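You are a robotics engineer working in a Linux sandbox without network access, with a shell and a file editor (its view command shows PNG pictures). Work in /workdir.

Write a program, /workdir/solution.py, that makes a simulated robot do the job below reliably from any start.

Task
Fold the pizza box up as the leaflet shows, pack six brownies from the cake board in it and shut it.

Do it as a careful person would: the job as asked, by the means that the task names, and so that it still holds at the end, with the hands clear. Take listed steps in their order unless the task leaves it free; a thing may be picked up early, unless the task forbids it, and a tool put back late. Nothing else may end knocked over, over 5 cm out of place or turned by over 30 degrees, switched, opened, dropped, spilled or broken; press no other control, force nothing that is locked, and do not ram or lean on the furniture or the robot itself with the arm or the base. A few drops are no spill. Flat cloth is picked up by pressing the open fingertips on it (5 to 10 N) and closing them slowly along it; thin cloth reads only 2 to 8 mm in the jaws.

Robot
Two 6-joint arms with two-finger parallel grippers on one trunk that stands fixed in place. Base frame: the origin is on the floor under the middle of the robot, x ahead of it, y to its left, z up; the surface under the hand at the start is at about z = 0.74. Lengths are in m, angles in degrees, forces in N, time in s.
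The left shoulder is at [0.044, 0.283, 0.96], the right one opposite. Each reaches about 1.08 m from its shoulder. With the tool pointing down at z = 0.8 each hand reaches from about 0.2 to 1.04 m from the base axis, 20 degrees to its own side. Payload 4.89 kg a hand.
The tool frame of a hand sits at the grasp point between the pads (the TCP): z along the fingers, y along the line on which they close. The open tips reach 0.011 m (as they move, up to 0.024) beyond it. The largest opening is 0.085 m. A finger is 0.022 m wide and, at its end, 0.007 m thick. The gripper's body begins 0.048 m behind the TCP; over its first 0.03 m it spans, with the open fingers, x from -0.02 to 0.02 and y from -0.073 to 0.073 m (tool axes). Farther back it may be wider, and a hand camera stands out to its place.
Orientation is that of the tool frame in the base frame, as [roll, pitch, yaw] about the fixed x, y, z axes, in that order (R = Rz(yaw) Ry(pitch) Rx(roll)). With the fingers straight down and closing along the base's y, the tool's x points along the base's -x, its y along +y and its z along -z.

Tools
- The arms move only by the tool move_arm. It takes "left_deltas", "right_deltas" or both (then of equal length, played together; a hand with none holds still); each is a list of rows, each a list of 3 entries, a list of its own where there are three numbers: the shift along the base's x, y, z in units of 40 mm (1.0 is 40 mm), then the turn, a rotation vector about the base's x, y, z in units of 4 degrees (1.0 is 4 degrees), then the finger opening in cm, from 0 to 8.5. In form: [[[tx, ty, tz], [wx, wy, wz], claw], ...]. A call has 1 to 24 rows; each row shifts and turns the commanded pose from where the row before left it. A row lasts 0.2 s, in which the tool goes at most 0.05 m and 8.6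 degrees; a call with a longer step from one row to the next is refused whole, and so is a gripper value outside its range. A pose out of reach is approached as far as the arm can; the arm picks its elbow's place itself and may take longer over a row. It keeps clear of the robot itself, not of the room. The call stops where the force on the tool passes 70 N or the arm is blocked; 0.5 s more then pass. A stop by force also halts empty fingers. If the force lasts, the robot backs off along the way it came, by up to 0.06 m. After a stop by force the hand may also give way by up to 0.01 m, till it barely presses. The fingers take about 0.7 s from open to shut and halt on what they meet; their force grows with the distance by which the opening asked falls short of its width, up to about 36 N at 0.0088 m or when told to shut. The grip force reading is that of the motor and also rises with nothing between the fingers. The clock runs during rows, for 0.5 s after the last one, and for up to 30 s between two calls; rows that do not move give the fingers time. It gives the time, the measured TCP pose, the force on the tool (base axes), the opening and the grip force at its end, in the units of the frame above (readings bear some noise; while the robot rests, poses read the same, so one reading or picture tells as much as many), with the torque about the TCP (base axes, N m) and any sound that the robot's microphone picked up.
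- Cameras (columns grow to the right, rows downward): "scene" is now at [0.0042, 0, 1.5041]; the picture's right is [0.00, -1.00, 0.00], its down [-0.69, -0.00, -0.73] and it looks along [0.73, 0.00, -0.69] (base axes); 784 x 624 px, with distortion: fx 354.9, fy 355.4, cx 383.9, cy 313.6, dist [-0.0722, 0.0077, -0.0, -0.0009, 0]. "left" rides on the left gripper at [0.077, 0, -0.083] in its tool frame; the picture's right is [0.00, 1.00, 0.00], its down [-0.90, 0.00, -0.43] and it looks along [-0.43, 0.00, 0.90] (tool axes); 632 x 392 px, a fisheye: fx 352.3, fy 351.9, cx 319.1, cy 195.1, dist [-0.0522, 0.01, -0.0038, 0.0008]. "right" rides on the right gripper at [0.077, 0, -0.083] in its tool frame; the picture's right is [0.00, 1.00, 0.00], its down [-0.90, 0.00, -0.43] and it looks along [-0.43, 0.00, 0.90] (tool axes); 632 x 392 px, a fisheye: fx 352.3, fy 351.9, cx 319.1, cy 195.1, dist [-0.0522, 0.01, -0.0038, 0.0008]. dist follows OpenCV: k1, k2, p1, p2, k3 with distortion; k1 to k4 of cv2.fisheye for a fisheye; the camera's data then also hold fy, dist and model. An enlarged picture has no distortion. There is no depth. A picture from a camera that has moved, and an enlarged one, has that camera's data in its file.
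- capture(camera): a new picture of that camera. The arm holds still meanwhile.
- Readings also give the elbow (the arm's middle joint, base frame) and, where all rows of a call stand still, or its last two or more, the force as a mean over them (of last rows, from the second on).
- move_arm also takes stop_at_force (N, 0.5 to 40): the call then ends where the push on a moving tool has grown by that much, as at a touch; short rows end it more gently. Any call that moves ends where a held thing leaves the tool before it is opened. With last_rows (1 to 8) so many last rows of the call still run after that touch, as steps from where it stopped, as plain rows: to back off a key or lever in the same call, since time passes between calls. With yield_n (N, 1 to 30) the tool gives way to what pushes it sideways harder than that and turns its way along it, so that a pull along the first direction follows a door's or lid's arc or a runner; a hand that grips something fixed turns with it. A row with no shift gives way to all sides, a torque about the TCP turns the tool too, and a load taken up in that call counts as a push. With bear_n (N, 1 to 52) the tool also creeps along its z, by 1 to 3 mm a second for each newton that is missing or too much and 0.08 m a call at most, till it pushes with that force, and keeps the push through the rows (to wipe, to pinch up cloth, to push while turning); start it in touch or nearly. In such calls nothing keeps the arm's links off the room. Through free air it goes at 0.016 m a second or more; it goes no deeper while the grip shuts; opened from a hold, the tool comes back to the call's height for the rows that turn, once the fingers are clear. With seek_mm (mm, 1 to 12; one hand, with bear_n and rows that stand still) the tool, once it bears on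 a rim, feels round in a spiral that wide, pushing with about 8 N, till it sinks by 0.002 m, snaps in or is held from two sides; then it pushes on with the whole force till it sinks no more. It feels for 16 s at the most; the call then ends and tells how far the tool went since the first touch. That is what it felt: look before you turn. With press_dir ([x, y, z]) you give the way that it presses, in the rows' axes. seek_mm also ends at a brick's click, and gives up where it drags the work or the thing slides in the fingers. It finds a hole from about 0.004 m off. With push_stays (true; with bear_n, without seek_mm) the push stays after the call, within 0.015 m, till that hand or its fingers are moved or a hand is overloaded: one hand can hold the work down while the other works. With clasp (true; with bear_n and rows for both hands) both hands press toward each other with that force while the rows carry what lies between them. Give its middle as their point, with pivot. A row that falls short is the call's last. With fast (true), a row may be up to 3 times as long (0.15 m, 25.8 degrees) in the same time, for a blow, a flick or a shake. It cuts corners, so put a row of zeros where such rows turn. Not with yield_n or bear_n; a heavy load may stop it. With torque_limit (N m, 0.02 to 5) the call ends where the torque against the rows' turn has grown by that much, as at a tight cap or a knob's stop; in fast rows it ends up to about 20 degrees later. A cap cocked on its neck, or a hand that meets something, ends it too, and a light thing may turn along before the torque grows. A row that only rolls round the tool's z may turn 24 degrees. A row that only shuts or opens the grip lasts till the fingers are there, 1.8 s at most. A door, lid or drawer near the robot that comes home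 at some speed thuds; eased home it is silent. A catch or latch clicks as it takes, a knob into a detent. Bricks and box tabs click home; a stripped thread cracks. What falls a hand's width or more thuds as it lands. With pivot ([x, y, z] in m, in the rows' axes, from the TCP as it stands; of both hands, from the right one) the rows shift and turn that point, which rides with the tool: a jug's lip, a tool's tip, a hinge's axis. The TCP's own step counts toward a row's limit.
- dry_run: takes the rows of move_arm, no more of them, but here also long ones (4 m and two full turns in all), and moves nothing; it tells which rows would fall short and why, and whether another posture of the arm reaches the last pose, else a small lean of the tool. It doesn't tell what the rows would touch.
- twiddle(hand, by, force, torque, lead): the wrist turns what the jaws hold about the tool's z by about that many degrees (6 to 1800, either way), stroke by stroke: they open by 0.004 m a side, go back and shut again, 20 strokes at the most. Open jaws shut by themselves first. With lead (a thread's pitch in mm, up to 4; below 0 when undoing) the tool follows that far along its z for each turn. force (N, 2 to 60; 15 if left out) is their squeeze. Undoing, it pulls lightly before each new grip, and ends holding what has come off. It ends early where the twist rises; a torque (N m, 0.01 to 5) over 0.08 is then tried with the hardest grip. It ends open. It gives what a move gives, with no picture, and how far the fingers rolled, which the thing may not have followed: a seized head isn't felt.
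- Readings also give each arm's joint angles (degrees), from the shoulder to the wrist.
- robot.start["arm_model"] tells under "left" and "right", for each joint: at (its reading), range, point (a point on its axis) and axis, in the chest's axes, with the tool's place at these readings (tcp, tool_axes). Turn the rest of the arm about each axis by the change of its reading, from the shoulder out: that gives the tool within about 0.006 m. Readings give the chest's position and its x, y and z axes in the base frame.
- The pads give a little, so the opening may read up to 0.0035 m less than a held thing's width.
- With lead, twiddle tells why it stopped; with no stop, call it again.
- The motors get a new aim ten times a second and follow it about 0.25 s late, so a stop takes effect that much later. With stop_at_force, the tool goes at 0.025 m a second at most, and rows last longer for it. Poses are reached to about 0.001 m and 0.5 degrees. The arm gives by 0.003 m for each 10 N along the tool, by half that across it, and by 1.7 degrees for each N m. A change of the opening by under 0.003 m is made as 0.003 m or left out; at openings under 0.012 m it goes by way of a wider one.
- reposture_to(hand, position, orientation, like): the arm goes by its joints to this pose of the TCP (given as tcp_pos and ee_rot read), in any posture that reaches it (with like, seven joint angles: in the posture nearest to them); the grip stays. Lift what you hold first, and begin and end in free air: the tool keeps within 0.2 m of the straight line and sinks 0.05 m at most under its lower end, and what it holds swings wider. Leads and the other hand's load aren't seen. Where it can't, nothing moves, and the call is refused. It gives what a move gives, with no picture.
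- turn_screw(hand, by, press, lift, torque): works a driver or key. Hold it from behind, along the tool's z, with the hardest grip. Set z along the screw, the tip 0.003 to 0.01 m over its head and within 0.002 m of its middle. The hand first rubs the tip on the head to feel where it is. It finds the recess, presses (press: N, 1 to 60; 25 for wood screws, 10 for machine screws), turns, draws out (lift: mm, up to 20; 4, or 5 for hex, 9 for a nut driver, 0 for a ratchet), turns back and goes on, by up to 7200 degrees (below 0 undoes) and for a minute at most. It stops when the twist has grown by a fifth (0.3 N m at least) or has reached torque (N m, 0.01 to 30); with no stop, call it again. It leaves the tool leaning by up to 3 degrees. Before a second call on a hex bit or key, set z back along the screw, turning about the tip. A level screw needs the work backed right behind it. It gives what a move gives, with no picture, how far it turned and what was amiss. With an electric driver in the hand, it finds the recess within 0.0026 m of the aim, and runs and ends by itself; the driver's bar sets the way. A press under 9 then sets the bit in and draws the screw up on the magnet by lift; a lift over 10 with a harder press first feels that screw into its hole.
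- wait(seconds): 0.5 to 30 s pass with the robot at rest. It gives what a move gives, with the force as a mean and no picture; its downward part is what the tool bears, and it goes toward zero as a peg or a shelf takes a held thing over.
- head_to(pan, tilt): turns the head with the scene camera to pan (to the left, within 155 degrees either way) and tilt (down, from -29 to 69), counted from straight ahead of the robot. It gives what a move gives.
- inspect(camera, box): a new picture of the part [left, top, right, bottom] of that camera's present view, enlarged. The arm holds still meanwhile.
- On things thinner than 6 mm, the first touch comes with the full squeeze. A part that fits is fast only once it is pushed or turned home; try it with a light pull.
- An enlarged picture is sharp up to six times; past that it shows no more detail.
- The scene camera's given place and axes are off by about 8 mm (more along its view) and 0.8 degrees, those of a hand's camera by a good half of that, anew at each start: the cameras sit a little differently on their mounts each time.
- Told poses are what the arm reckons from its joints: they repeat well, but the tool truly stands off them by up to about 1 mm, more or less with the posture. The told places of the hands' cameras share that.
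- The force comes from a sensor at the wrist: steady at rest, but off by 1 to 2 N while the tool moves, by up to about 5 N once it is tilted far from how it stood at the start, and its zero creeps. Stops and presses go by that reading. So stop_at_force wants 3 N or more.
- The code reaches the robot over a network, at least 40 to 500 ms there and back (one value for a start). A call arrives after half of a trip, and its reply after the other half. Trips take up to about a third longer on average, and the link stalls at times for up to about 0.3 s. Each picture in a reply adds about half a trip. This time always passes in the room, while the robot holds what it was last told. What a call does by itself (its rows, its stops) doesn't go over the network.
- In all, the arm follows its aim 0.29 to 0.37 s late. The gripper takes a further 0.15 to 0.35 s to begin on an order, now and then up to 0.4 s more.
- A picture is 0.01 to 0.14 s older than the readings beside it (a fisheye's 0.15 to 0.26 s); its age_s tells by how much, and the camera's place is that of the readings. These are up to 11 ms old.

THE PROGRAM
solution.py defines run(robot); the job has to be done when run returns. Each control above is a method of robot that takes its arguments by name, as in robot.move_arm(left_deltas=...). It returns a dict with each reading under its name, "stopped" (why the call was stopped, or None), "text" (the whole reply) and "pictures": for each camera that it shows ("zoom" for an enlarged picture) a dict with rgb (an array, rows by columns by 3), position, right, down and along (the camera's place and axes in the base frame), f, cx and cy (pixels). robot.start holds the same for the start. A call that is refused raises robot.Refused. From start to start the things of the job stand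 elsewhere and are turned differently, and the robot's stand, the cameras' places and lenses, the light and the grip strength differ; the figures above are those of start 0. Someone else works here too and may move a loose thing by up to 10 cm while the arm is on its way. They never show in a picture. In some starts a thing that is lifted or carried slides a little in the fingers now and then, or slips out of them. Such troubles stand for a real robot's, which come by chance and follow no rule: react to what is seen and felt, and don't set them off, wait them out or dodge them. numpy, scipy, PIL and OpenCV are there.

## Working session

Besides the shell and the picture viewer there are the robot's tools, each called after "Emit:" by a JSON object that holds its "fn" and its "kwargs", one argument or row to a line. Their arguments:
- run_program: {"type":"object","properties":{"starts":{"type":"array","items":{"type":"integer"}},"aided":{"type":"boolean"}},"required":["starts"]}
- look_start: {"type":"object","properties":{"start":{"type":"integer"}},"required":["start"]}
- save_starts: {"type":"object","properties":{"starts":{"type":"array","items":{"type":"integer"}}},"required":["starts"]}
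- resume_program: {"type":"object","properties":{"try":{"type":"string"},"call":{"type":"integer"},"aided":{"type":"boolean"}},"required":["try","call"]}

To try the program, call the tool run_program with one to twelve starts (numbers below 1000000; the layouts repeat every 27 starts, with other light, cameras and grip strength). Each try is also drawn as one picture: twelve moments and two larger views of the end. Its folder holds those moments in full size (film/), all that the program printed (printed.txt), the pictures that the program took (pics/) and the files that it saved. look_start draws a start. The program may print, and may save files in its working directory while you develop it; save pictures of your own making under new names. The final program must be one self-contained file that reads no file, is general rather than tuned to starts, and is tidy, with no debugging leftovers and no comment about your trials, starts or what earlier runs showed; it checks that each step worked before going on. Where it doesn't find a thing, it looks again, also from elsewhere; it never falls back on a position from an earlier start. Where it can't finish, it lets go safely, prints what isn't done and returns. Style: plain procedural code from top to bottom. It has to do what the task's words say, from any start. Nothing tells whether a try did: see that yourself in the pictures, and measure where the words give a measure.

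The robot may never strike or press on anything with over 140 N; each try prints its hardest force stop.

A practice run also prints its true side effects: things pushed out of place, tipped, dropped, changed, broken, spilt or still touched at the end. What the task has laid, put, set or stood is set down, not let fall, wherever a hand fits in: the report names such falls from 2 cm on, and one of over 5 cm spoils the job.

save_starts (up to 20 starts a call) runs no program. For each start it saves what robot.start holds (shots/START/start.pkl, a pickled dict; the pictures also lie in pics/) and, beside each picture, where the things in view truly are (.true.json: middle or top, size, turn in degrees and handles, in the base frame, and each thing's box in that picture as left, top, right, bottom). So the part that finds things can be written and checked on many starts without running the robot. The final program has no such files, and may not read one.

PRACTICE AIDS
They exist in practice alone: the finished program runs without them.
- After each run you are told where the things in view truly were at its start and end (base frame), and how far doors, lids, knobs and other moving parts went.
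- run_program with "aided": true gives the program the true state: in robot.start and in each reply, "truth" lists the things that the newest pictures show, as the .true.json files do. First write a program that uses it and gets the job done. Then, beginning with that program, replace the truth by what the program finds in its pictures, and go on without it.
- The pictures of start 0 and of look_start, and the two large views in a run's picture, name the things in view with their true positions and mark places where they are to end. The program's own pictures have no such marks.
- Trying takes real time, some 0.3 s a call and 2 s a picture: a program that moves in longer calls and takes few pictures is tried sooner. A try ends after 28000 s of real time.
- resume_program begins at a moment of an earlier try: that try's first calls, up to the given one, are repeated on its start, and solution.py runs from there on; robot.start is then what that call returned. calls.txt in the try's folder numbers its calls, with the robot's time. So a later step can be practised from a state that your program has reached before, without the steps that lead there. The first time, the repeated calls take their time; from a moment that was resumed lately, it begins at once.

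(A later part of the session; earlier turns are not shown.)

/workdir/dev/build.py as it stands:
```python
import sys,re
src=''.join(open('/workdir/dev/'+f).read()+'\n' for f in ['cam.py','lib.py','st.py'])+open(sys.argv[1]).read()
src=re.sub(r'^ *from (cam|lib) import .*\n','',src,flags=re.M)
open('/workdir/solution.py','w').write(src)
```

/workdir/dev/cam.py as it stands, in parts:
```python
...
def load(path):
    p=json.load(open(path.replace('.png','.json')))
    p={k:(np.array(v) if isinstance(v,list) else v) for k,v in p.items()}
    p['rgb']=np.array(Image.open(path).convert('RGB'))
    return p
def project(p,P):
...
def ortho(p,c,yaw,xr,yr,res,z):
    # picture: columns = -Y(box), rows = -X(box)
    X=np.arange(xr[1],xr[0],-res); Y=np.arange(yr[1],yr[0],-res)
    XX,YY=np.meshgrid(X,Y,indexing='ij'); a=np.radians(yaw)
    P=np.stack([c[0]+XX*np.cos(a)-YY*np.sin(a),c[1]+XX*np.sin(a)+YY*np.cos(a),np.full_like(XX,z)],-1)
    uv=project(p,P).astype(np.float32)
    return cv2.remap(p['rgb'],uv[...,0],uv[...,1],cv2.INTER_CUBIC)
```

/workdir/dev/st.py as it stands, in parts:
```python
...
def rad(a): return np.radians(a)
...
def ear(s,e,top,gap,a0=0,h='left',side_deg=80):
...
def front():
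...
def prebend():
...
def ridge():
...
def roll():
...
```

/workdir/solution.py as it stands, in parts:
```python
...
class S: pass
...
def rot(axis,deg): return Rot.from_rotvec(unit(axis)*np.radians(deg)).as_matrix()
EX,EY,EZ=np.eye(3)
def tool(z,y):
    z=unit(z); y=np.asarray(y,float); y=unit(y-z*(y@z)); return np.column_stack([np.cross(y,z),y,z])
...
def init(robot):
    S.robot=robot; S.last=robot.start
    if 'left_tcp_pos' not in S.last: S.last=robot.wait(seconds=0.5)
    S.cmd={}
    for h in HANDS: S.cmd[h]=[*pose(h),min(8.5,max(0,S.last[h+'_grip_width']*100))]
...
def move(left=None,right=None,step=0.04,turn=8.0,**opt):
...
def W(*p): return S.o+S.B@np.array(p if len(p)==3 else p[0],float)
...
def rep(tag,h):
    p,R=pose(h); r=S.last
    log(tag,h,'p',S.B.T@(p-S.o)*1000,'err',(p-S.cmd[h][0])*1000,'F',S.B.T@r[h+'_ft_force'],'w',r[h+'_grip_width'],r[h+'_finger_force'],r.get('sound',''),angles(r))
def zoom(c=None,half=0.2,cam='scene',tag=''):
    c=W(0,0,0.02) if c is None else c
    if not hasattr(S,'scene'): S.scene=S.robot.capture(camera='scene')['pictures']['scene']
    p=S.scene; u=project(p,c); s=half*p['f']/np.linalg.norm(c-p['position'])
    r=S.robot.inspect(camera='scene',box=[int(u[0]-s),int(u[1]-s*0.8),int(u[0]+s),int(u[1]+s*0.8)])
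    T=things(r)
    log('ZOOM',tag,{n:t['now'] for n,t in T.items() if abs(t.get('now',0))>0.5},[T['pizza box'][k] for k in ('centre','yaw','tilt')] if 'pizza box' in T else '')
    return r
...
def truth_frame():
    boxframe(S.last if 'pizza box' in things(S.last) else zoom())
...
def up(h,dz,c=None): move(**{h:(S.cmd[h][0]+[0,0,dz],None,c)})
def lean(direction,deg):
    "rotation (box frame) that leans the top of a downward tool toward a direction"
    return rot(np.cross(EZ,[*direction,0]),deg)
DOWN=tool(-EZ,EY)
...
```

Emit:
{"fn": "resume_program", "kwargs": {
  "try": "027_start6",
  "call": 164,
  "aided": true
}}

```text
start 6: the program ran to its end; ended at 362 s after 17 calls; force stops 0; side effects: none; picture: runs/031_start6/film.png
truly, at the start (base frame, m): pizza box middle [0.77, 0.167, 0.741], turned -30.0 degrees; brownie middle [0.804, -0.132, 0.76], turned -87.0 degrees; pizza box inside top [0.77, 0.168, 0.742], turned -30.0 degrees; brownie middle [0.644, -0.132, 0.76], turned -86.0 degrees; brownie middle [0.724, -0.21, 0.76], turned -91.0 degrees; brownie middle [0.804, -0.21, 0.76], turned -90.0 degrees; brownie middle [0.724, -0.132, 0.76], turned -90.0 degrees; brownie middle [0.644, -0.21, 0.76], turned -92.0 degrees; folded teal t-shirt middle [0.735, -0.399, 0.771], turned -89.0 degrees; folded teal t-shirt middle [0.745, -0.395, 0.75], turned -91.0 degrees; pizza box left side middle [0.663, 0.228, 0.741], turned to 0.0 degrees (shut 90.0, open 0.0); pizza box left back ear middle [0.719, 0.324, 0.741], turned to 0.0 degrees (shut 90.0, open 0.0); pizza box left front ear middle [0.608, 0.13, 0.741], turned to -0.0 degrees (shut 90.0, open 0.0); pizza box back wall middle [0.825, 0.264, 0.741], turned to -0.0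 degrees (shut 90.0, open 0.0); cake board middle [0.724, -0.171, 0.745], turned -90.0 degrees; pizza box front wall middle [0.714, 0.07, 0.741], turned to -0.0 degrees (shut 90.0, open 0.0)
truly, at the end (base frame, m): pizza box middle [0.743, 0.188, 0.741], turned -11.0 degrees; brownie middle [0.804, -0.132, 0.76], turned -87.0 degrees; pizza box inside top [0.743, 0.19, 0.743], turned -11.0 degrees; brownie middle [0.644, -0.132, 0.76], turned -86.0 degrees; brownie middle [0.724, -0.21, 0.76], turned -91.0 degrees; brownie middle [0.804, -0.21, 0.76], turned -90.0 degrees; brownie middle [0.724, -0.132, 0.76], turned -90.0 degrees; brownie middle [0.644, -0.21, 0.76], turned -92.0 degrees; pizza box wall top middle [0.726, 0.107, 0.794], turned to 91.3 degrees (shut 90.0, open 0.0); pizza box front wall middle [0.726, 0.104, 0.768], turned to 89.5 degrees (shut 90.0, open 0.0); pizza box inner wall middle [0.727, 0.11, 0.768], turned to 87.9 degrees (shut 90.0, open 0.0); pizza box right front ear middle [0.792, 0.094, 0.768], turned to 89.6 degrees (shut 90.0, open 0.0); pizza box left front ear middle [0.66, 0.121, 0.768], turned to 89.6 degrees (shut 90.0, open 0.0); pizza box left back ear middle [0.693, 0.287, 0.768], turned to 82.5 degrees (shut 90.0, open 0.0); pizza box left side middle [0.648, 0.208, 0.768], turned to 89.3 degrees (shut 90.0, open 0.0); pizza box right back ear middle [0.826, 0.259, 0.768], turned to 84.3 degrees (shut 90.0, open 0.0)
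truly, parts that move: pizza box left side turns from 90 (shut) to 0 (open) degrees: 0 at the start, 0 to 89.3 on the way, 89.3 at the end; pizza box left back ear turns from 90 (shut) to 0 (open) degrees: 0 at the start, 0 to 82.5 on the way, 82.5 at the end; pizza box left front ear turns from 90 (shut) to 0 (open) degrees: -0 at the start, -0 to 91.8 on the way, 89.6 at the end; pizza box back wall turns from 90 (shut) to 0 (open) degrees: -0 at the start, -0 to -0 on the way, -0 at the end; pizza box front wall turns from 90 (shut) to 0 (open) degrees: -0 at the start, -0 to 90.8 on the way, 89.5 at the end; pizza box wall top turns from 90 (shut) to 0 (open) degrees: 4.3 at the start, 4.3 to 91.3 on the way, 91.3 at the end; pizza box inner wall turns from 90 (shut) to 0 (open) degrees: 57.6 at the start, 57.6 to 115.1 on the way, 87.9 at the end; pizza box right front ear turns from 90 (shut) to 0 (open) degrees: 90.7 at the start, 89.4 to 91.4 on the way, 89.6 at the end
```

```bash
cd /workdir; X="lbe|rbe" ./l zoom 1: | tail -17
```

```text
   R [  3.1 -98.6  78.5] [ 0.9 -2.6 19.7]
b170 left p [  0.9 -44.6  48.9]  F [-2.  12.4 19.9] w 0.0 10.1  {wt: 38.8, iw: 109.5, fw: 89.1, rfe: 89.4, lfe: 89.4, rs: 85.8, ls: 85.8, box: ([0.0, -0.0, 1.0], -11.0, 0)}
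   R [  3.1 -97.8  78. ] [ 1.  -0.6 18.5]
b180 left p [  1.3 -50.3  42.1]  F [ 1.6 12.  11.8] w 0.0 10.4  {wt: 53.4, iw: 112.0, fw: 89.3, rfe: 89.5, lfe: 89.5, rs: 87.1, ls: 87.1, box: ([0.0, -0.0, 2.0], -11.0, 0)}
   R [  3.2 -98.   76.9] [ 0.2 -1.9 18.8]
b185 left p [  0.6 -55.9  36.7]  F [1.9 6.6 3. ] w 0.0 10.4  {iw: 113.9, wt: 63.5, fw: 90.0, rfe: 90.0, lfe: 90.0, rs: 88.0, ls: 88.0, box: ([1.0, -1.0, 2.0], -11.0, 1)}
   R [  3.7 -97.6  76. ] [-0.4 -0.8 19.1]
in left p [  0.3 -57.6  35.8]  F [1.5 7.1 1.5] w 0.0 10.7  {iw: 115.1, wt: 64.7, fw: 90.1, lfe: 89.9, rfe: 89.9, ls: 88.3, rs: 88.3, box: ([1.0, -1.0, 2.0], -11.0, 1)}
ridge right p [  3.5 -91.8  78. ]  F [-3.3 -3.9 27. ] w 0.0 10.0  {iw: 105.4, wt: 74.9, fw: 90.1, lfe: 89.7, rfe: 89.7, ls: 88.7, rs: 88.7, box: ([1.0, -1.0, 1.0], -11.0, 0)}
[]
ridge right p [  3.5 -84.9  78.8]  F [-5.2 -4.9 37.1] w 0.0 10.1  {iw: 95.6, wt: 84.9, fw: 90.5, lfe: 90.0, rfe: 90.0, ls: 89.0, rs: 89.0, box: ([1.0, -1.0, 1.0], -11.0, 0)}
[heard: click, click]
ridge right p [  3.5 -84.9  78.4]  F [-6.1 -6.3 49.1] w 0.0 9.9  {iw: 91.1, wt: 89.4, fw: 90.5, lfe: 90.0, rfe: 90.0, ls: 89.2, rs: 89.2, box: ([1.0, -1.0, 1.0], -11.0, 0)}
[]
off left p [ -0.7 -30.5  65. ]  F [ 0.9  0.5 -0.7] w 0.0 16.1  {wt: 90.8, fw: 90.4, iw: 89.7, rfe: 89.9, lfe: 89.9, ls: 89.3, rs: 89.3, box: ([1.0, 2.0, 1.0], -11.0, 0)}
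  SHORT right 0.0279
free left p [-10.1  19.3 163.9]  F [ 1.4  0.3 -0.8] w 0.0 16.0  {wt: 91.3, fw: 89.5, iw: 87.9, rfe: 89.6, lfe: 89.6, ls: 89.3, box: ([1.0, -3.0, 1.0], -11.0, 0)}
```

```bash
cd /workdir
cat dev/cam.py; ls runs/031_start6/ runs/031_start6/pics | head -30; ls runs/00[3-6]*/pics | head -40; tail -3 runs/031_start6/calls.txt
```

```text
import numpy as np, cv2, json
from PIL import Image
def load(path):
    p=json.load(open(path.replace('.png','.json')))
    p={k:(np.array(v) if isinstance(v,list) else v) for k,v in p.items()}
    p['rgb']=np.array(Image.open(path).convert('RGB'))
    return p
def project(p,P):
    P=np.asarray(P,float); d=P-p['position']
    x,y,z=d@p['right'],d@p['down'],d@p['along']
    fy=p.get('fy',p['f'])
    m=p.get('model')
    if m=='fisheye':
        r=np.hypot(x,y)+1e-12; t=np.arctan2(r,z); k=p['dist']; t2=t*t
        td=t*(1+t2*(k[0]+t2*(k[1]+t2*(k[2]+t2*k[3]))))
        a,b=x/r*td,y/r*td
    else:
        z=np.maximum(z,1e-3); a,b=x/z,y/z
        if m=='radial':
            k1,k2,p1,p2,k3=p['dist']; r2=a*a+b*b; g=1+r2*(k1+r2*(k2+r2*k3))
            a,b=a*g+2*p1*a*b+p2*(r2+2*a*a), b*g+p1*(r2+2*b*b)+2*p2*a*b
    return np.stack([p['f']*a+p['cx'],fy*b+p['cy']],-1)
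def ortho(p,c,yaw,xr,yr,res,z):
    # picture: columns = -Y(box), rows = -X(box)
    X=np.arange(xr[1],xr[0],-res); Y=np.arange(yr[1],yr[0],-res)
    XX,YY=np.meshgrid(X,Y,indexing='ij'); a=np.radians(yaw)
    P=np.stack([c[0]+XX*np.cos(a)-YY*np.sin(a),c[1]+XX*np.sin(a)+YY*np.cos(a),np.full_like(XX,z)],-1)
    uv=project(p,P).astype(np.float32)
    return cv2.remap(p['rgb'],uv[...,0],uv[...,1],cv2.INTER_CUBIC)
runs/031_start6/:
calls.txt
film
film.png
log.txt
pics
printed.txt
solution.py

runs/031_start6/pics:
204_zoom.json
204_zoom.png
205_scene.json
205_scene.png
206_zoom.json
206_zoom.png
219_zoom.json
219_zoom.png
222_zoom.json
222_zoom.png
runs/003_start0/pics:
000_left.json
000_left.png
000_right.json
000_right.png
000_scene.json
000_scene.png
001_zoom.json
001_zoom.png
002_zoom.json
002_zoom.png
003_zoom.json
003_zoom.png
004_zoom.json
004_zoom.png
005_zoom.json
005_zoom.png
006_zoom.json
006_zoom.png
007_zoom.json
007_zoom.png
008_zoom.json
008_zoom.png

runs/004_start0/pics:
000_left.json
000_left.png
000_right.json
000_right.png
000_scene.json
000_scene.png
002_left.json
002_left.png
004_left.json
004_left.png
005_zoom.json
005_zoom.png
010_zoom.json
010_zoom.png
011_zoom.json
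179 358.6 s move_arm
180 361.1 s move_arm
181 361.4 s inspect
```

```bash
cd /workdir; python - <<'E'
import sys; sys.path.insert(0,'dev')
from cam import *
import glob,json
T=json.load(open(glob.glob('shots/0/pics/000_scene.true.json')[0]))
T=T if isinstance(T,list) else T.get('things',T)
b=[t for t in T if t['name']=='pizza box'][0]; print(b)
ims=[]
for f in sorted(glob.glob('runs/003_start0/pics/*_zoom.png')+glob.glob('runs/004_start0/pics/*_zoom.png')+glob.glob('runs/004_start0/pics/*_left.png')):
    p=load(f); a=np.radians(b['yaw']); c=np.array(b['centre'])+0.22*np.array([-np.sin(a),np.cos(a),0])
    u=project(p,c); print(f,u.round(),round(p['f']),p['rgb'].shape)
E
```

```text
{'name': 'pizza box', 'centre': [0.789, 0.133, 0.741], 'size': [0.192, 0.171, 0.002], 'yaw': -18.0, 'tilt': 0, 'foot_top_z': [0.74, 0.742], 'box': [296, 297, 371, 351]}
runs/003_start0/pics/001_zoom.png [-119.  797.] 2016 (630, 784, 3)
runs/003_start0/pics/002_zoom.png [-238. 1335.] 3626 (630, 784, 3)
runs/003_start0/pics/003_zoom.png [-864. 1369.] 3638 (630, 784, 3)
runs/003_start0/pics/004_zoom.png [-295. 1000.] 3942 (630, 784, 3)
runs/003_start0/pics/005_zoom.png [-970. 1000.] 3948 (630, 784, 3)
runs/003_start0/pics/006_zoom.png [246. 238.] 1443 (630, 784, 3)
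runs/003_start0/pics/007_zoom.png [-392.  109.] 2790 (630, 784, 3)
runs/003_start0/pics/008_zoom.png [462. 268.] 2718 (630, 784, 3)
runs/004_start0/pics/000_left.png [415. 293.] 352 (392, 632, 3)
runs/004_start0/pics/002_left.png [451. 254.] 352 (392, 632, 3)
runs/004_start0/pics/004_left.png [451. 254.] 352 (392, 632, 3)
runs/004_start0/pics/005_zoom.png [325. 529.] 2198 (630, 784, 3)
runs/004_start0/pics/010_zoom.png [730. 654.] 294 (632, 632, 3)
runs/004_start0/pics/011_zoom.png [129. 541.] 371 (632, 632, 3)
runs/004_start0/pics/013_zoom.png [732.  23.] 295 (632, 632, 3)
runs/004_start0/pics/014_zoom.png [128. 147.] 369 (632, 632, 3)
runs/004_start0/pics/015_zoom.png [512. 556.] 559 (632, 632, 3)
```

```bash
cd /workdir; python - <<'E'
import sys; sys.path.insert(0,'dev')
from cam import *
p=load('runs/003_start0/pics/006_zoom.png')
res=0.0003; xr=(-0.16,0.16); yr=(0.06,0.37)
im=ortho(p,[0.789,0.133],-18,xr,yr,res,0.742).copy()
for X in np.arange(-0.16,0.161,0.02):
    r=int((xr[1]-X)/res); cv2.line(im,(0,r),(im.shape[1],r),(0,0,255),1); cv2.putText(im,'%d'%round(X*1000),(2,r-2),0,0.45,(255,0,0))
for Y in np.arange(0.06,0.371,0.02):
    c=int((yr[1]-Y)/res); cv2.line(im,(c,0),(c,im.shape[0]),(0,0,255),1); cv2.putText(im,'%d'%round(Y*1000),(c+2,14),0,0.45,(255,0,0))
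Image.fromarray(im).save('o.jpg')
E
```

```text
(no output)
```

View /workdir/o.jpg

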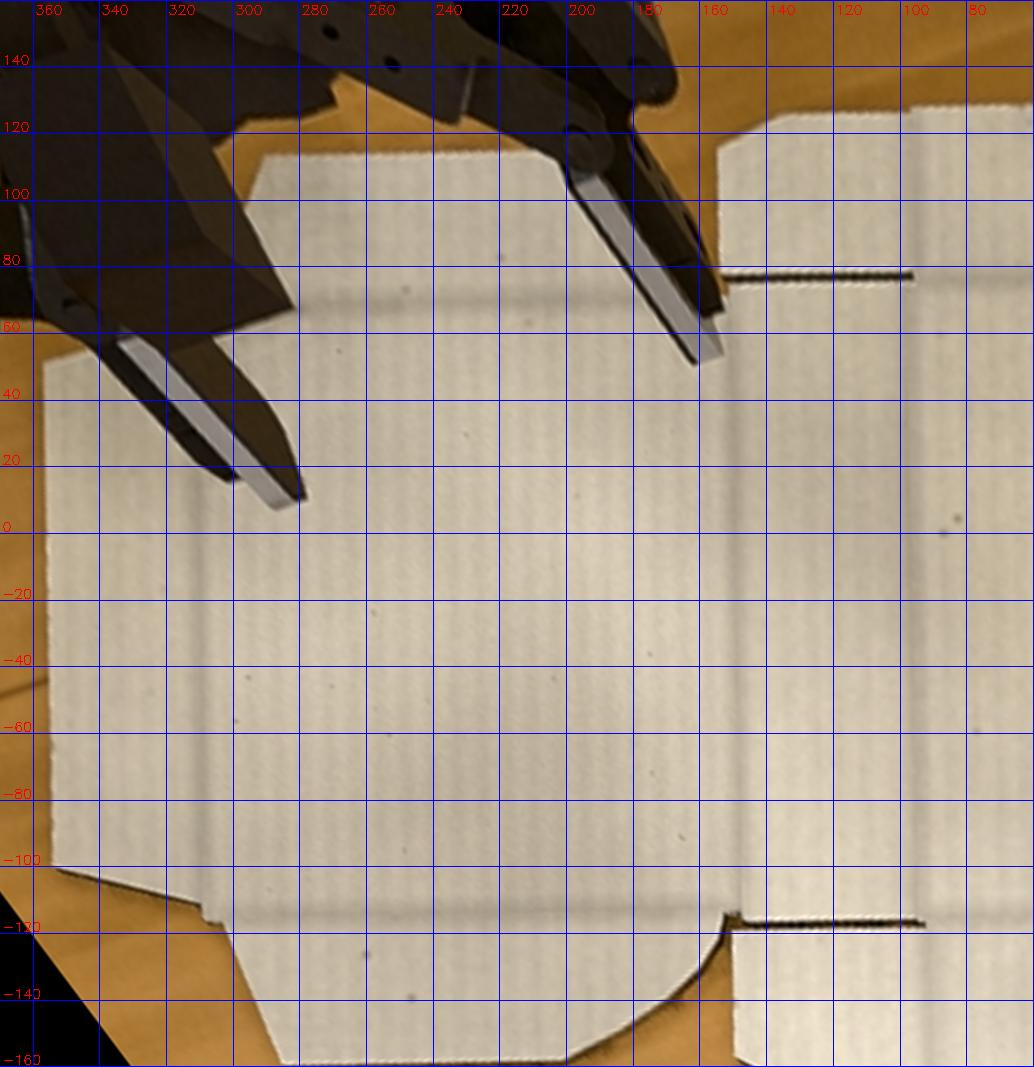

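```bash
cd /workdir
cat >> dev/st.py <<'E'
def lidax(t): return np.array([0,np.cos(rad(t)),np.sin(rad(t))]),np.array([0,-np.sin(rad(t)),np.cos(rad(t))])
BH=np.array([0,0.0856,0.001])
def raise_lid():
    truth_frame(); B=S.B
    def tray(t,c,dz=0):
        Q=rot(EX,t); o=np.array([0,-0.0866,0]); return (W(o+Q@(np.array([0,-0.0828,0.048+dz])-o)),B@Q@DOWN,c)
    RL=B@lean((0,1),45)@DOWN
    move(right=tray(0,4,0.07),left=(W(0,0.40,0.2),RL,0)); move(right=tray(0,4)); move(right=tray(0,0)); rep('grip','right')
    move(right=[tray(t,0) for t in np.arange(2,15,2)]); rep('tilt','right')
    def under(t,off=0): u,n=lidax(t); return (W(BH+u*0.225-n*(0.006+off)+lean((0,1),45)@EZ*TIP),RL,0)
    move(left=[(W(0,0.40,0.075),RL,0),(W(0,0.335,0.075),RL,0)]); rep('under','left'); zoom(W(0,0.2,0.05),0.2)
    move(right=[tray(t,0) for t in np.arange(12,-1,-2)],left=[under(t) for t in np.linspace(18,35,7)]); rep('flat','right')
    move(left=[under(t) for t in np.arange(40,96,5)]); rep('up','left'); zoom(W(0,0.1,0.12),0.2)
    move(left=[under(t) for t in np.arange(85,30,-10)]); rep('back','left')
    u,n=lidax(35); move(left=(S.cmd['left'][0]+B@u*0.08,None,None)); move(left=(S.cmd['left'][0]+[0,0,0.1],None,None)); rep('free','left'); zoom(W(0,0.1,0.12),0.2)
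def wing(s,top,t=46):
    B=S.B; u,n=lidax(t); g=rad(25); h='left'
    def at(a,c=0,back=0):
        w=s*np.cos(rad(a))*EX+np.sin(rad(a))*n; z=-(np.cos(g)*u+np.sin(g)*w)
        x=-s*(np.cos(g)*w-np.sin(g)*u)
        return (W(BH+s*0.092*EX+u*0.178+w*0.029-z*(TIP+back)),B@tool(z,np.cross(z,x)),c)
    move(left=at(0,5,0.09)); move(left=at(0,5),step=0.02); move(left=at(0)); rep('grip',h)
    a0=0
    for a1 in (90,top):
        move(left=[at(a) for a in np.linspace(a0,a1,int((a1-a0)/7)+2)[1:]]); rep('wing%d'%a1,h); a0=a1
    zoom(W(0,0.2,0.15),0.15)
    r=0.57*(top-12.5)
    move(left=[at(a) for a in np.linspace(a0,r,10)[1:]]); move(left=at(r,2.5)); move(left=at(r,2.5,0.1)); rep('free',h)
def flap(top,t0=46):
    B=S.B; h='left'
    def at(t,a,c=0,back=0):
        u,n=lidax(t); f,_=lidax(t+a)
        return (W(BH+u*0.2147+f*(0.022+TIP+back)),B@rot(EX,t+a-90)@DOWN,c)
    move(left=at(t0,0,5,0.08)); move(left=at(t0,0,5),step=0.02); move(left=at(t0,0)); rep('grip',h)
    k=np.linspace(0,1,20)[1:]
    move(left=[at(t0-(t0-20)*x,top*x) for x in k]); rep('flap',h); zoom(W(0,0.2,0.1),0.15)
    r=0.57*(top-12.5); k=np.linspace(0,1,10)[1:]
    move(left=[at(20+(t0-22)*x,top+(r-top)*x) for x in k]); move(left=at(t0-2,r,3)); move(left=at(t0-2,r,3,0.07)); rep('free',h)
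E
cat > dev/e7.py <<'E'
def run(robot):
    init(robot); zoom(np.array([0.74,0.19,0.76])); truth_frame(); raise_lid(); wing(-1,140); wing(1,140); flap(130); up('left',0.05); zoom(W(0,0.1,0.1),0.2)
E
python dev/build.py dev/e7.py && python -c "import ast;ast.parse(open('/workdir/solution.py').read())" && echo ok
```

```text
ok
```

Emit:
{"fn": "resume_program", "kwargs": {
  "try": "031_start6",
  "call": 181,
  "aided": true
}}

```text
start 6: the program ran to its end; ended at 446 s after 43 calls; force stops 0; side effects: bake box front is still touched; bake box inner is still touched; picture: runs/032_start6/film.png
truly, at the start (base frame, m): pizza box middle [0.77, 0.167, 0.741], turned -30.0 degrees; brownie middle [0.804, -0.132, 0.76], turned -87.0 degrees; pizza box inside top [0.77, 0.168, 0.742], turned -30.0 degrees; brownie middle [0.644, -0.132, 0.76], turned -86.0 degrees; brownie middle [0.724, -0.21, 0.76], turned -91.0 degrees; brownie middle [0.804, -0.21, 0.76], turned -90.0 degrees; brownie middle [0.724, -0.132, 0.76], turned -90.0 degrees; brownie middle [0.644, -0.21, 0.76], turned -92.0 degrees; folded teal t-shirt middle [0.735, -0.399, 0.771], turned -89.0 degrees; folded teal t-shirt middle [0.745, -0.395, 0.75], turned -91.0 degrees; pizza box left side middle [0.663, 0.228, 0.741], turned to 0.0 degrees (shut 90.0, open 0.0); pizza box left back ear middle [0.719, 0.324, 0.741], turned to 0.0 degrees (shut 90.0, open 0.0); pizza box left front ear middle [0.608, 0.13, 0.741], turned to -0.0 degrees (shut 90.0, open 0.0); pizza box back wall middle [0.825, 0.264, 0.741], turned to -0.0 degrees (shut 90.0, open 0.0); cake board middle [0.724, -0.171, 0.745], turned -90.0 degrees; pizza box front wall middle [0.714, 0.07,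 0.741], turned to -0.0 degrees (shut 90.0, open 0.0)
truly, at the end (base frame, m): pizza box middle [0.743, 0.188, 0.741], turned -12.0 degrees; brownie middle [0.804, -0.132, 0.76], turned -87.0 degrees; pizza box inside top [0.743, 0.19, 0.743], turned -12.0 degrees; brownie middle [0.644, -0.132, 0.76], turned -86.0 degrees; brownie middle [0.724, -0.21, 0.76], turned -91.0 degrees; brownie middle [0.804, -0.21, 0.76], turned -90.0 degrees; brownie middle [0.724, -0.132, 0.76], turned -90.0 degrees; brownie middle [0.644, -0.21, 0.76], turned -92.0 degrees; pizza box wall top middle [0.726, 0.107, 0.794], turned to 89.8 degrees (shut 90.0, open 0.0); pizza box inner wall middle [0.727, 0.11, 0.768], turned to 90.7 degrees (shut 90.0, open 0.0); pizza box front wall middle [0.726, 0.104, 0.768], turned to 89.5 degrees (shut 90.0, open 0.0); pizza box right front ear middle [0.792, 0.094, 0.768], turned to 89.6 degrees (shut 90.0, open 0.0); pizza box left front ear middle [0.66, 0.12, 0.768], turned to 89.6 degrees (shut 90.0, open 0.0); pizza box right side middle [0.837, 0.169, 0.768], turned to 89.3 degrees (shut 90.0, open 0.0); pizza box left side middle [0.648, 0.208, 0.768], turned to 89.2 degrees (shut 90.0, open 0.0); pizza box right back ear middle [0.827, 0.258, 0.768], turned to 84.3 degrees (shut 90.0, open 0.0)
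truly, parts that move: pizza box left side turns from 90 (shut) to 0 (open) degrees: 0 at the start, 0 to 89.3 on the way, 89.2 at the end; pizza box left back ear turns from 90 (shut) to 0 (open) degrees: 0 at the start, 0 to 82.5 on the way, 82.5 at the end; pizza box left front ear turns from 90 (shut) to 0 (open) degrees: -0 at the start, -0 to 91.8 on the way, 89.6 at the end; pizza box back wall turns from 90 (shut) to 0 (open) degrees: -0 at the start, -0 to -0 on the way, -0 at the end; pizza box front wall turns from 90 (shut) to 0 (open) degrees: -0 at the start, -0 to 90.8 on the way, 89.5 at the end; pizza box wall top turns from 90 (shut) to 0 (open) degrees: 4.3 at the start, 4.3 to 91.3 on the way, 89.8 at the end; pizza box inner wall turns from 90 (shut) to 0 (open) degrees: 57.6 at the start, 57.6 to 115.1 on the way, 90.7 at the end; pizza box right front ear turns from 90 (shut) to 0 (open) degrees: 90.7 at the start, 89.4 to 91.4 on the way, 89.6 at the end
```

```bash
cd /workdir; X="lbe|rbe|lfe|rfe|ls|rs|fw|iw|wt" ./l zoom 1: | tail -32
```

```text
/workdir/runs/032_start6 8
box [742.7 188.8 740. ] -11.180329468899778
box [742.7 188.8 740. ] -11.180329468899778
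grip right p [  0.2 -83.2  47.7]  F [-0.5 -0.8 -0.2] w 0.008 19.7  {box: ([0.0, -1.0, 1.0], -11.0, 0)}
tilt right p [  0.3 -94.3  47.5]  F [ 0.3 -0.4  0.3] w 0.008 19.7  {box: ([-0.0, -3.0, 21.0], -11.0, 13)}
under left p [  0.4 334.6  75.5]  F [ 1.3  1.3 -0.7] w 0.0 16.6  {l: -0.4, box: ([-0.0, -3.0, 21.0], -11.0, 13)}
flat right p [ -0.2 -83.2  47.9]  F [-0.5 -0.4  0.4] w 0.008 19.6  {lf: 3.4, l: 20.4, box: ([0.0, 0.0, 3.0], -12.0, 1)}
up left p [  0.3  87.9 243.3]  F [ 0.7  1.2 -0.3] w 0.0 16.5  {box: ([-1.0, 0.0, 1.0], -12.0, 0)}
back left p [  0.9 290.  142.8]  F [ 1.2  0.8 -0.4] w 0.0 15.8  {lf: 1.3, box: ([-1.0, 0.0, 1.0], -12.0, 0)}
free left p [  0.2 354.6 288.7]  F [ 1.3  0.7 -0.4] w 0.0 15.7  {box: ([-1.0, -1.0, 1.0], -12.0, 0)}
grip left p [-130.1  222.8  145.6]  F [0.  1.8 0.3] w 0.0 16.7  {llw: 0.5, box: ([0.0, -1.0, 1.0], -12.0, 0)}
wing90 left p [-91.3 194.5 173.1]  F [ 0.3  0.5 -0.4] w 0.0 16.0  {llw: 0.5, box: ([0.0, -1.0, 1.0], -12.0, 0)}
wing140 left p [-61.1 204.3 163.1]  F [ 0.8 -0.4 -0.4] w 0.0 16.2  {llw: 0.5, box: ([0.0, -1.0, 1.0], -12.0, 0)}
free left p [-116.   229.6  264.9]  F [ 0.6  0.4 -0.2] w 0.0248 0.0  {box: ([0.0, -1.0, 1.0], -12.0, 0)}
  SHORT left 0.1128
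  SHORT left 0.1104
  SHORT left 0.1083
grip left p [ 62.5 258.  221.6]  F [ 1.3  0.4 -0.6] w 0.0 16.7  {lf: 1.2, box: ([0.0, -1.0, 1.0], -12.0, 0)}
  SHORT left 0.0825
wing90 left p [ 62.8 257.  219.7]  F [ 1.3  0.3 -0.4] w 0.0 16.1  {lf: 1.2, box: ([0.0, -1.0, 1.0], -12.0, 0)}
wing140 left p [ 62.3 206.7 162.4]  F [0.5 1.5 0.8] w 0.0 16.0  {rlw: 0.3, box: ([0.0, -1.0, 1.0], -12.0, 0)}
  SHORT left 0.0346
free left p [111.1 219.8 231.9]  F [0.5 0.1 0. ] w 0.0248 0.1  {box: ([0.0, -1.0, 1.0], -12.0, 0)}
grip left p [  0.2 265.9 189. ]  F [0.9 1.4 0.1] w 0.0 11.9  {lf: 1.2, box: ([0.0, -1.0, 1.0], -12.0, 0)}
flap left p [  0.9 246.   97.7]  F [-3.9 -1.1  0.7] w 0.0 11.8  {lf: 1.2, l: 23.1, llw: 0.4, box: ([0.0, -1.0, 1.0], -12.0, 0)}
free left p [  0.3 197.6 258.7]  F [-1.3 -0.1 -0.2] w 0.03 0.1  {box: ([0.0, -1.0, 1.0], -12.0, 0)}
```

View /workdir/o.jpg

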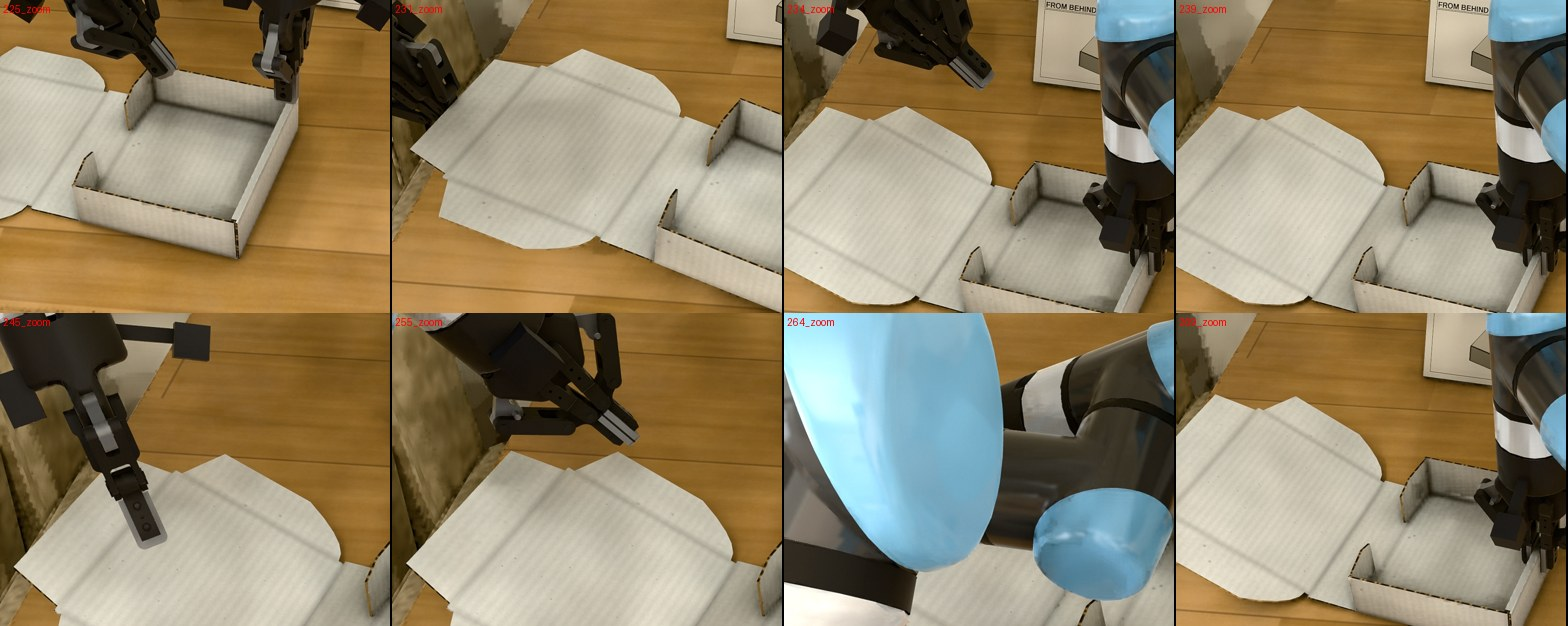

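```bash
cd /workdir
ls dev; python - <<'E'
import pickle,numpy as np
s=pickle.load(open('/workdir/shots/6/start.pkl','rb'))
print([k for k in s])
for h in ('left','right'):
    m=s['arm_model'][h]
    print(h,m)
E
```

```text
build.py
cam.py
e1.py
e2.py
e3.py
e4.py
e5.py
e6.py
e7.py
lib.py
sheet.py
st.py
['stopped', 'text', 'clock', 'left_tcp_pos', 'left_ee_rot', 'left_ft_force', 'left_moment', 'left_grip_width', 'left_finger_force', 'left_joint angles', 'left_elbow', 'right_tcp_pos', 'right_ee_rot', 'right_ft_force', 'right_moment', 'right_grip_width', 'right_finger_force', 'right_joint angles', 'right_elbow', 'chest position', 'chest axes', 'head pan, tilt', 'pictures', 'arm_model']
left {'at': [2.78, 16.21, 0.0, 80.57, 96.79, 89.97, 2.81], 'range': [[-170.0, 170.0], [-95.0, 112.0], [0.0, 0.0], [2.0, 164.0], [-66.0, 273.0], [-170.0, 170.0], [-175.0, 175.0]], 'point': [[0.06, 0.42, 0.0], [0.0533, 0.2822, 0.0], [0.0533, 0.2822, 0.0], [0.1782, 0.4072, 0.4081], [0.567, 0.3884, 0.3618], [0.5608, 0.2615, 0.3618], [0.6607, 0.2566, 0.2618]], 'axis': [[0.0, 0.0, -1.0], [0.0485, 0.9988, 0.0], [0.0, 0.0, 0.0], [0.0485, 0.9988, 0.0], [-0.0485, -0.9988, 0.0], [0.9988, -0.0485, 0.0001], [-0.0001, 0.0005, 1.0]], 'slides': [False, False, False, False, False, False, False], 'tcp': [0.6607, 0.2565, 0.1197], 'tool_axes': [[-1.0, -0.0006, -0.0001], [-0.0006, 1.0, -0.0005], [0.0001, -0.0005, -1.0]]}
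right {'at': [-10.48, 3.9, 0.0, 101.22, 105.2, 90.11, -10.53], 'range': [[-170.0, 170.0], [-95.0, 112.0], [0.0, 0.0], [2.0, 164.0], [-66.0, 273.0], [-170.0, 170.0], [-175.0, 175.0]], 'point': [[0.06, -0.42, 0.0], [0.0851, -0.2843, 0.0], [0.0851, -0.2843, 0.0], [0.0897, -0.4184, 0.424], [0.4618, -0.4872, 0.3217], [0.4849, -0.3623, 0.3217], [0.5833, -0.3807, 0.2219]], 'axis': [[0.0, 0.0, 1.0], [0.1818, 0.9833, 0.0], [0.0, 0.0, 0.0], [0.1818, 0.9833, 0.0], [-0.1818, -0.9833, 0.0], [-0.9833, 0.1818, -0.0014], [0.0011, -0.0021, -1.0]], 'slides': [False, False, False, False, False, False, False], 'tcp': [0.5835, -0.381, 0.0798], 'tool_axes': [[-1.0, -0.0009, -0.001], [-0.0009, 1.0, -0.0021], [0.0011, -0.0021, -1.0]]}
```

```bash
cd /workdir; cat > dev/ik.py <<'E'
import numpy as np
def ik(h,p,R):
    "margin of reach (m), wrist-2 angle from singular (deg), roll q6, q4, heights of wrist points"
    s=1 if h=='left' else -1; base=np.array([0.06,0.42*s,0.96]); z=R[:,2]
    P5=p-0.242*z; d=P5-base; r=np.hypot(d[0],d[1]); az=np.arctan2(d[1],d[0])+s*np.arcsin(min(1,0.134/r))
    er=np.array([np.cos(az),np.sin(az),0]); ey=np.array([-np.sin(az),np.cos(az),0])
    a5=np.cross(z,ey); n=np.linalg.norm(a5); a5/=n
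    P4=P5-0.1*a5; d=P4-base; D=np.hypot(d@er,d[2])
    y0=np.cross(a5,z); q6=np.degrees(np.arctan2(R[:,1]@np.cross(-z,y0),R[:,1]@y0))
    return 0.817-D,np.degrees(np.arcsin(min(1,n))),q6,P5,P4
E
cat > dev/reach.py <<'E'
import sys,re; sys.path.insert(0,'/workdir/dev')
from ik import ik
exec(open('/workdir/solution.py').read())
REC={}
def move(left=None,right=None,**k):
    for h,w in (('left',left),('right',right)):
        if w is None: continue
        for p,R,c in (w if isinstance(w,list) else [w]):
            p0,R0,c0=S.cmd[h]; S.cmd[h]=[p0 if p is None else np.array(p,float),R0 if R is None else R,0]
            m,q5,q6,P5,P4=ik(h,*S.cmd[h][:2]); REC.setdefault((S.stage,h),[]).append((m,q5,q6))
def nop(*a,**k): return 0
truth_frame=zoom=rep=log=sync=touch=push=nop
def pose(h,r=None): return S.cmd[h][:2]
def loc(h): return np.array([-1,0,0])
def seat(h,hinge,out,r,half,f=10): move(**{h:(hinge+out*(r+half)+EZ*TIP,None,None)}); return -10
S.last={'left_ft_force':np.zeros(3),'right_ft_force':np.zeros(3),'text':''}
def check(stages,x,y,yaw):
    REC.clear(); S.o=np.array([x,y,0.74]); S.B=rot(EZ,yaw); S.cmd={h:[np.array([0.6,0.3*s,1]),DOWN,0] for h,s in (('left',1),('right',-1))}
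    for st in stages: S.stage=st; eval(st)
    print('%.2f %.2f %3d'%(x,y,yaw),' '.join('%s/%s %d'%(k[0][:8],k[1][0],min(a[0] for a in v)*1000)+('!s' if min(a[1] for a in v)<20 else '')+('!r%d'%max(abs(a[2]) for a in v) if max(abs(a[2]) for a in v)>165 else '') for k,v in REC.items() if min(a[0] for a in v)<0.04 or min(a[1] for a in v)<20 or max(abs(a[2]) for a in v)>165))
if __name__=='__main__':
    for x,y in ((0.70,0.15),(0.74,0.19),(0.77,0.19)):
        for yaw in (-25,-12,0,12,25): check(sys.argv[1:],x,y,yaw)
E
sed -i 's/g=rad(25); h=/g=rad(8); h=/' dev/st.py; python dev/build.py dev/e7.py; python dev/reach.py "side(-1,[168])" "side(1,[168])" "ear(1,1,[158],0,-15)" "ear(1,-1,[158],0,-15)" "front()" "prebend()" "ridge()" "roll()" "raise_lid()" "wing(-1,100)" "wing(1,100)" "flap(110)"; python - <<'E'
import json,glob,numpy as np
for i in range(27):
    T=json.load(open('/workdir/shots/%d/pics/000_scene.true.json'%i)); T=T if isinstance(T,list) else T['things']
    b=[t for t in T if t['name']=='pizza box']; c=[t for t in T if t['name']=='cake board']
    print(i,b[0]['centre'][:2] if b else None,b[0]['yaw'] if b else '',c[0]['centre'][:2] if c else None,end=' | ')
E
```

```text
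0.70 0.15 -25 ear(1,1,/l 33 raise_li/l -35 wing(1,1/l -109 flap(110/l 3
0.70 0.15 -12 ear(1,-1/l 20 wing(1,1/l -29
0.70 0.15   0 ear(1,-1/l 8
0.70 0.15  12 ear(1,-1/l 3
0.70 0.15  25 ear(1,-1/l 7
0.74 0.19 -25 side(1,[/l 27 ear(1,1,/l 3 ear(1,-1/l 25 raise_li/l -84 wing(1,1/l -152 flap(110/l -43
0.74 0.19 -12 side(1,[/l 35 ear(1,1,/l 26 ear(1,-1/l 2 raise_li/l 15 wing(1,1/l -75
0.74 0.19   0 ear(1,-1/l -11 wing(1,1/l 6
0.74 0.19  12 ear(1,-1/l -18 roll()/r 38 raise_li/r 39
0.74 0.19  25 side(-1,/r 30 ear(1,-1/l -17 roll()/r 19 raise_li/r 21
0.77 0.19 -25 side(1,[/l 0 ear(1,1,/l -25 ear(1,-1/l 0 prebend(/r 23 raise_li/l -112 wing(1,1/l -181 flap(110/l -71
0.77 0.19 -12 side(1,[/l 6 ear(1,1,/l -2 ear(1,-1/l -24 raise_li/l -10 wing(1,1/l -103 flap(110/l 23
0.77 0.19   0 side(1,[/l 18 ear(1,1,/l 24 ear(1,-1/l -38 roll()/r 29 raise_li/r 30 wing(1,1/l -21
0.77 0.19  12 side(1,[/l 37 ear(1,-1/l -46 roll()/r 14 raise_li/r 15
0.77 0.19  25 side(-1,/r 4 ear(1,-1/l -46 ridge()/r 14 roll()/r -4 raise_li/r -2
0 [0.789, 0.133] -18.0 None | 1 [0.798, 0.13] 15.0 [0.722, -0.222] | 2 [0.821, 0.238] 27.0 None | 3 [0.75, 0.19] 8.0 [0.691, -0.09] | 4 [0.784, 0.187] 7.0 None | 5 [0.81, 0.323] 11.0 [0.722, -0.045] | 6 [0.77, 0.167] -30.0 [0.724, -0.171] | 7 [0.785, 0.186] -14.0 None | 8 [0.667, 0.219] -3.0 None | 9 [0.837, 0.196] -13.0 [0.72, -0.1] | 10 [0.83, 0.274] -21.0 None | 11 [0.865, 0.185] 24.0 [0.856, -0.172] | 12 [0.699, 0.172] -23.0 [0.693, -0.144] | 13 [0.805, 0.135] 18.0 [0.813, -0.178] | 14 [0.772, 0.221] 9.0 [0.765, -0.109] | 15 [0.767, 0.212] -4.0 None | 16 [0.794, 0.219] -14.0 [0.801, -0.075] | 17 [0.728, 0.15] -46.0 None | 18 [0.729, 0.154] -11.0 None | 19 [0.793, 0.179] 5.0 None | 20 [0.763, 0.224] 30.0 None | 21 [0.819, 0.272] 29.0 None | 22 [0.731, 0.206] -11.0 [0.726, -0.105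] | 23 [0.834, 0.172] 20.0 None | 24 [0.811, 0.152] -6.0 None | 25 [0.786, 0.216] -21.0 [0.705, -0.128] | 26 [0.799, 0.249] 10.0 None | 
```

```bash
cd /workdir
python - <<'E'
s=open('dev/st.py').read()
i=s.index('def raise_lid():'); j=s.index('def wing(')
s=s[:i]+'''def tray(t,c,dz=0):
    Q=rot(EX,t); o=np.array([0,-0.0866,0]); return (W(o+Q@(np.array([0,-0.0828,0.048+dz])-o)),S.B@Q@DOWN,c)
def take_tray(goal,yaw):
    truth_frame()
    move(right=tray(0,4,0.07),left=(W(0,0.2,0.2),S.B@DOWN,0)); move(right=tray(0,4)); move(right=tray(0,0)); rep('grip','right')
    S.o[:2]=goal; S.B=rot(EZ,yaw); move(right=tray(0,0),step=0.01,turn=3); rep('moved','right')
def back_ear(s,top=174):
    def at(a,z=0.022):
        d=np.array([-s*np.sin(rad(a)),np.cos(rad(a)),0]); m=np.array([s*np.cos(rad(a)),np.sin(rad(a)),0])
        return (W(np.array([s*0.0964,0.0827,z+TIP])+0.04*d+(0.001+0.011*abs(m[0])+0.0135*abs(m[1]))*m),S.B@DOWN,0)
    move(left=[at(65,0.09),at(65)]); move(left=[at(a) for a in np.linspace(65,top,14)]); rep('ear','left')
    move(left=[at(a) for a in np.linspace(top,80,8)]); move(left=at(80,0.09)); rep('ear','left')
def raise_lid():
    B=S.B; RL=B@lean((0,1),45)@DOWN
    move(left=[(W(0,0.2,0.22),None,0),(W(0,0.40,0.2),RL,0)])
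    move(right=[tray(t,0) for t in np.arange(2,15,2)]); rep('tilt','right')
    def under(t,off=0): u,n=lidax(t); return (W(BH+u*0.225-n*(0.006+off)+lean((0,1),45)@EZ*TIP),RL,0)
    move(left=[(W(0,0.40,0.075),RL,0),(W(0,0.335,0.075),RL,0)]); rep('under','left')
    move(right=[tray(t,0) for t in np.arange(12,-1,-2)],left=[under(t) for t in np.linspace(18,35,7)]); zoom(W(0,0.15,0.05),0.15)
    move(left=[under(t) for t in np.arange(40,101,5)]); zoom(W(0,0.1,0.12),0.15); rep('up','left')
    move(left=[under(t) for t in np.arange(90,29,-10)]); rep('back','left')
    u,n=lidax(30); move(left=(S.cmd['left'][0]+B@u*0.07,None,None)); move(left=(S.cmd['left'][0]+[0,0,0.12],None,None)); zoom(W(0,0.15,0.1),0.15); rep('free','left')
'''+s[j:]
open('dev/st.py','w').write(s)
E
cat > dev/e7.py <<'E'
def run(robot):
    init(robot); zoom(np.array([0.74,0.19,0.76])); take_tray((0.72,0.19),8); back_ear(-1); back_ear(1); raise_lid(); wing(-1,105); wing(1,105); flap(115); up('left',0.05); zoom(W(0,0.1,0.1),0.2)
E
python dev/build.py dev/e7.py && python -c "import ast;ast.parse(open('/workdir/solution.py').read())" && echo ok
```

```text
ok
```

Emit:
{"fn": "resume_program", "kwargs": {
  "try": "031_start6",
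  "call": 181,
  "aided": true
}}

```text
start 6: the program ran to its end; ended at 467 s after 53 calls; force stops 0; side effects: bake box front is still touched; bake box inner is still touched; picture: runs/033_start6/film.png
truly, at the start (base frame, m): pizza box middle [0.77, 0.167, 0.741], turned -30.0 degrees; brownie middle [0.804, -0.132, 0.76], turned -87.0 degrees; pizza box inside top [0.77, 0.168, 0.742], turned -30.0 degrees; brownie middle [0.644, -0.132, 0.76], turned -86.0 degrees; brownie middle [0.724, -0.21, 0.76], turned -91.0 degrees; brownie middle [0.804, -0.21, 0.76], turned -90.0 degrees; brownie middle [0.724, -0.132, 0.76], turned -90.0 degrees; brownie middle [0.644, -0.21, 0.76], turned -92.0 degrees; folded teal t-shirt middle [0.735, -0.399, 0.771], turned -89.0 degrees; folded teal t-shirt middle [0.745, -0.395, 0.75], turned -91.0 degrees; pizza box left side middle [0.663, 0.228, 0.741], turned to 0.0 degrees (shut 90.0, open 0.0); pizza box left back ear middle [0.719, 0.324, 0.741], turned to 0.0 degrees (shut 90.0, open 0.0); pizza box left front ear middle [0.608, 0.13, 0.741], turned to -0.0 degrees (shut 90.0, open 0.0); pizza box back wall middle [0.825, 0.264, 0.741], turned to -0.0 degrees (shut 90.0, open 0.0); cake board middle [0.724, -0.171, 0.745], turned -90.0 degrees; pizza box front wall middle [0.714, 0.07, 0.741], turned to -0.0 degrees (shut 90.0, open 0.0)
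truly, at the end (base frame, m): pizza box middle [0.72, 0.19, 0.741], turned 8.0 degrees; brownie middle [0.804, -0.132, 0.76], turned -87.0 degrees; pizza box inside top [0.72, 0.191, 0.743], turned 8.0 degrees; brownie middle [0.644, -0.132, 0.76], turned -86.0 degrees; brownie middle [0.724, -0.21, 0.76], turned -91.0 degrees; brownie middle [0.804, -0.21, 0.76], turned -90.0 degrees; brownie middle [0.724, -0.132, 0.76], turned -90.0 degrees; pizza box wall top middle [0.731, 0.108, 0.794], turned to 89.7 degrees (shut 90.0, open 0.0); pizza box inner wall middle [0.731, 0.11, 0.768], turned to 90.8 degrees (shut 90.0, open 0.0); pizza box front wall middle [0.732, 0.105, 0.768], turned to 89.5 degrees (shut 90.0, open 0.0); pizza box right front ear middle [0.798, 0.117, 0.768], turned to 89.6 degrees (shut 90.0, open 0.0); pizza box left front ear middle [0.665, 0.099, 0.768], turned to 89.6 degrees (shut 90.0, open 0.0); pizza box right side middle [0.816, 0.203, 0.768], turned to 89.3 degrees (shut 90.0, open 0.0); pizza box left side middle [0.624, 0.177, 0.768], turned to 89.3 degrees (shut 90.0, open 0.0); pizza box right back ear middle [0.776, 0.28, 0.768], turned to 92.2 degrees (shut 90.0, open 0.0); pizza box left back ear middle [0.642, 0.262, 0.768], turned to 91.6 degrees (shut 90.0, open 0.0)
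truly, parts that move: pizza box left side turns from 90 (shut) to 0 (open) degrees: 0 at the start, 0 to 89.3 on the way, 89.3 at the end; pizza box left back ear turns from 90 (shut) to 0 (open) degrees: 0 at the start, 0 to 172 on the way, 91.6 at the end; pizza box left front ear turns from 90 (shut) to 0 (open) degrees: -0 at the start, -0 to 90 on the way, 89.6 at the end; pizza box back wall turns from 90 (shut) to 0 (open) degrees: -0 at the start, -0 to -0 on the way, 0 at the end; pizza box front wall turns from 90 (shut) to 0 (open) degrees: -0 at the start, -0 to 90.4 on the way, 89.5 at the end; pizza box wall top turns from 90 (shut) to 0 (open) degrees: 91.3 at the start, 89.7 to 91.3 on the way, 89.7 at the end; pizza box inner wall turns from 90 (shut) to 0 (open) degrees: 87.9 at the start, 87.9 to 90.8 on the way, 90.8 at the end; pizza box right front ear turns from 90 (shut) to 0 (open) degrees: 89.6 at the start, 89.6 to 90 on the way, 89.6 at the end
```

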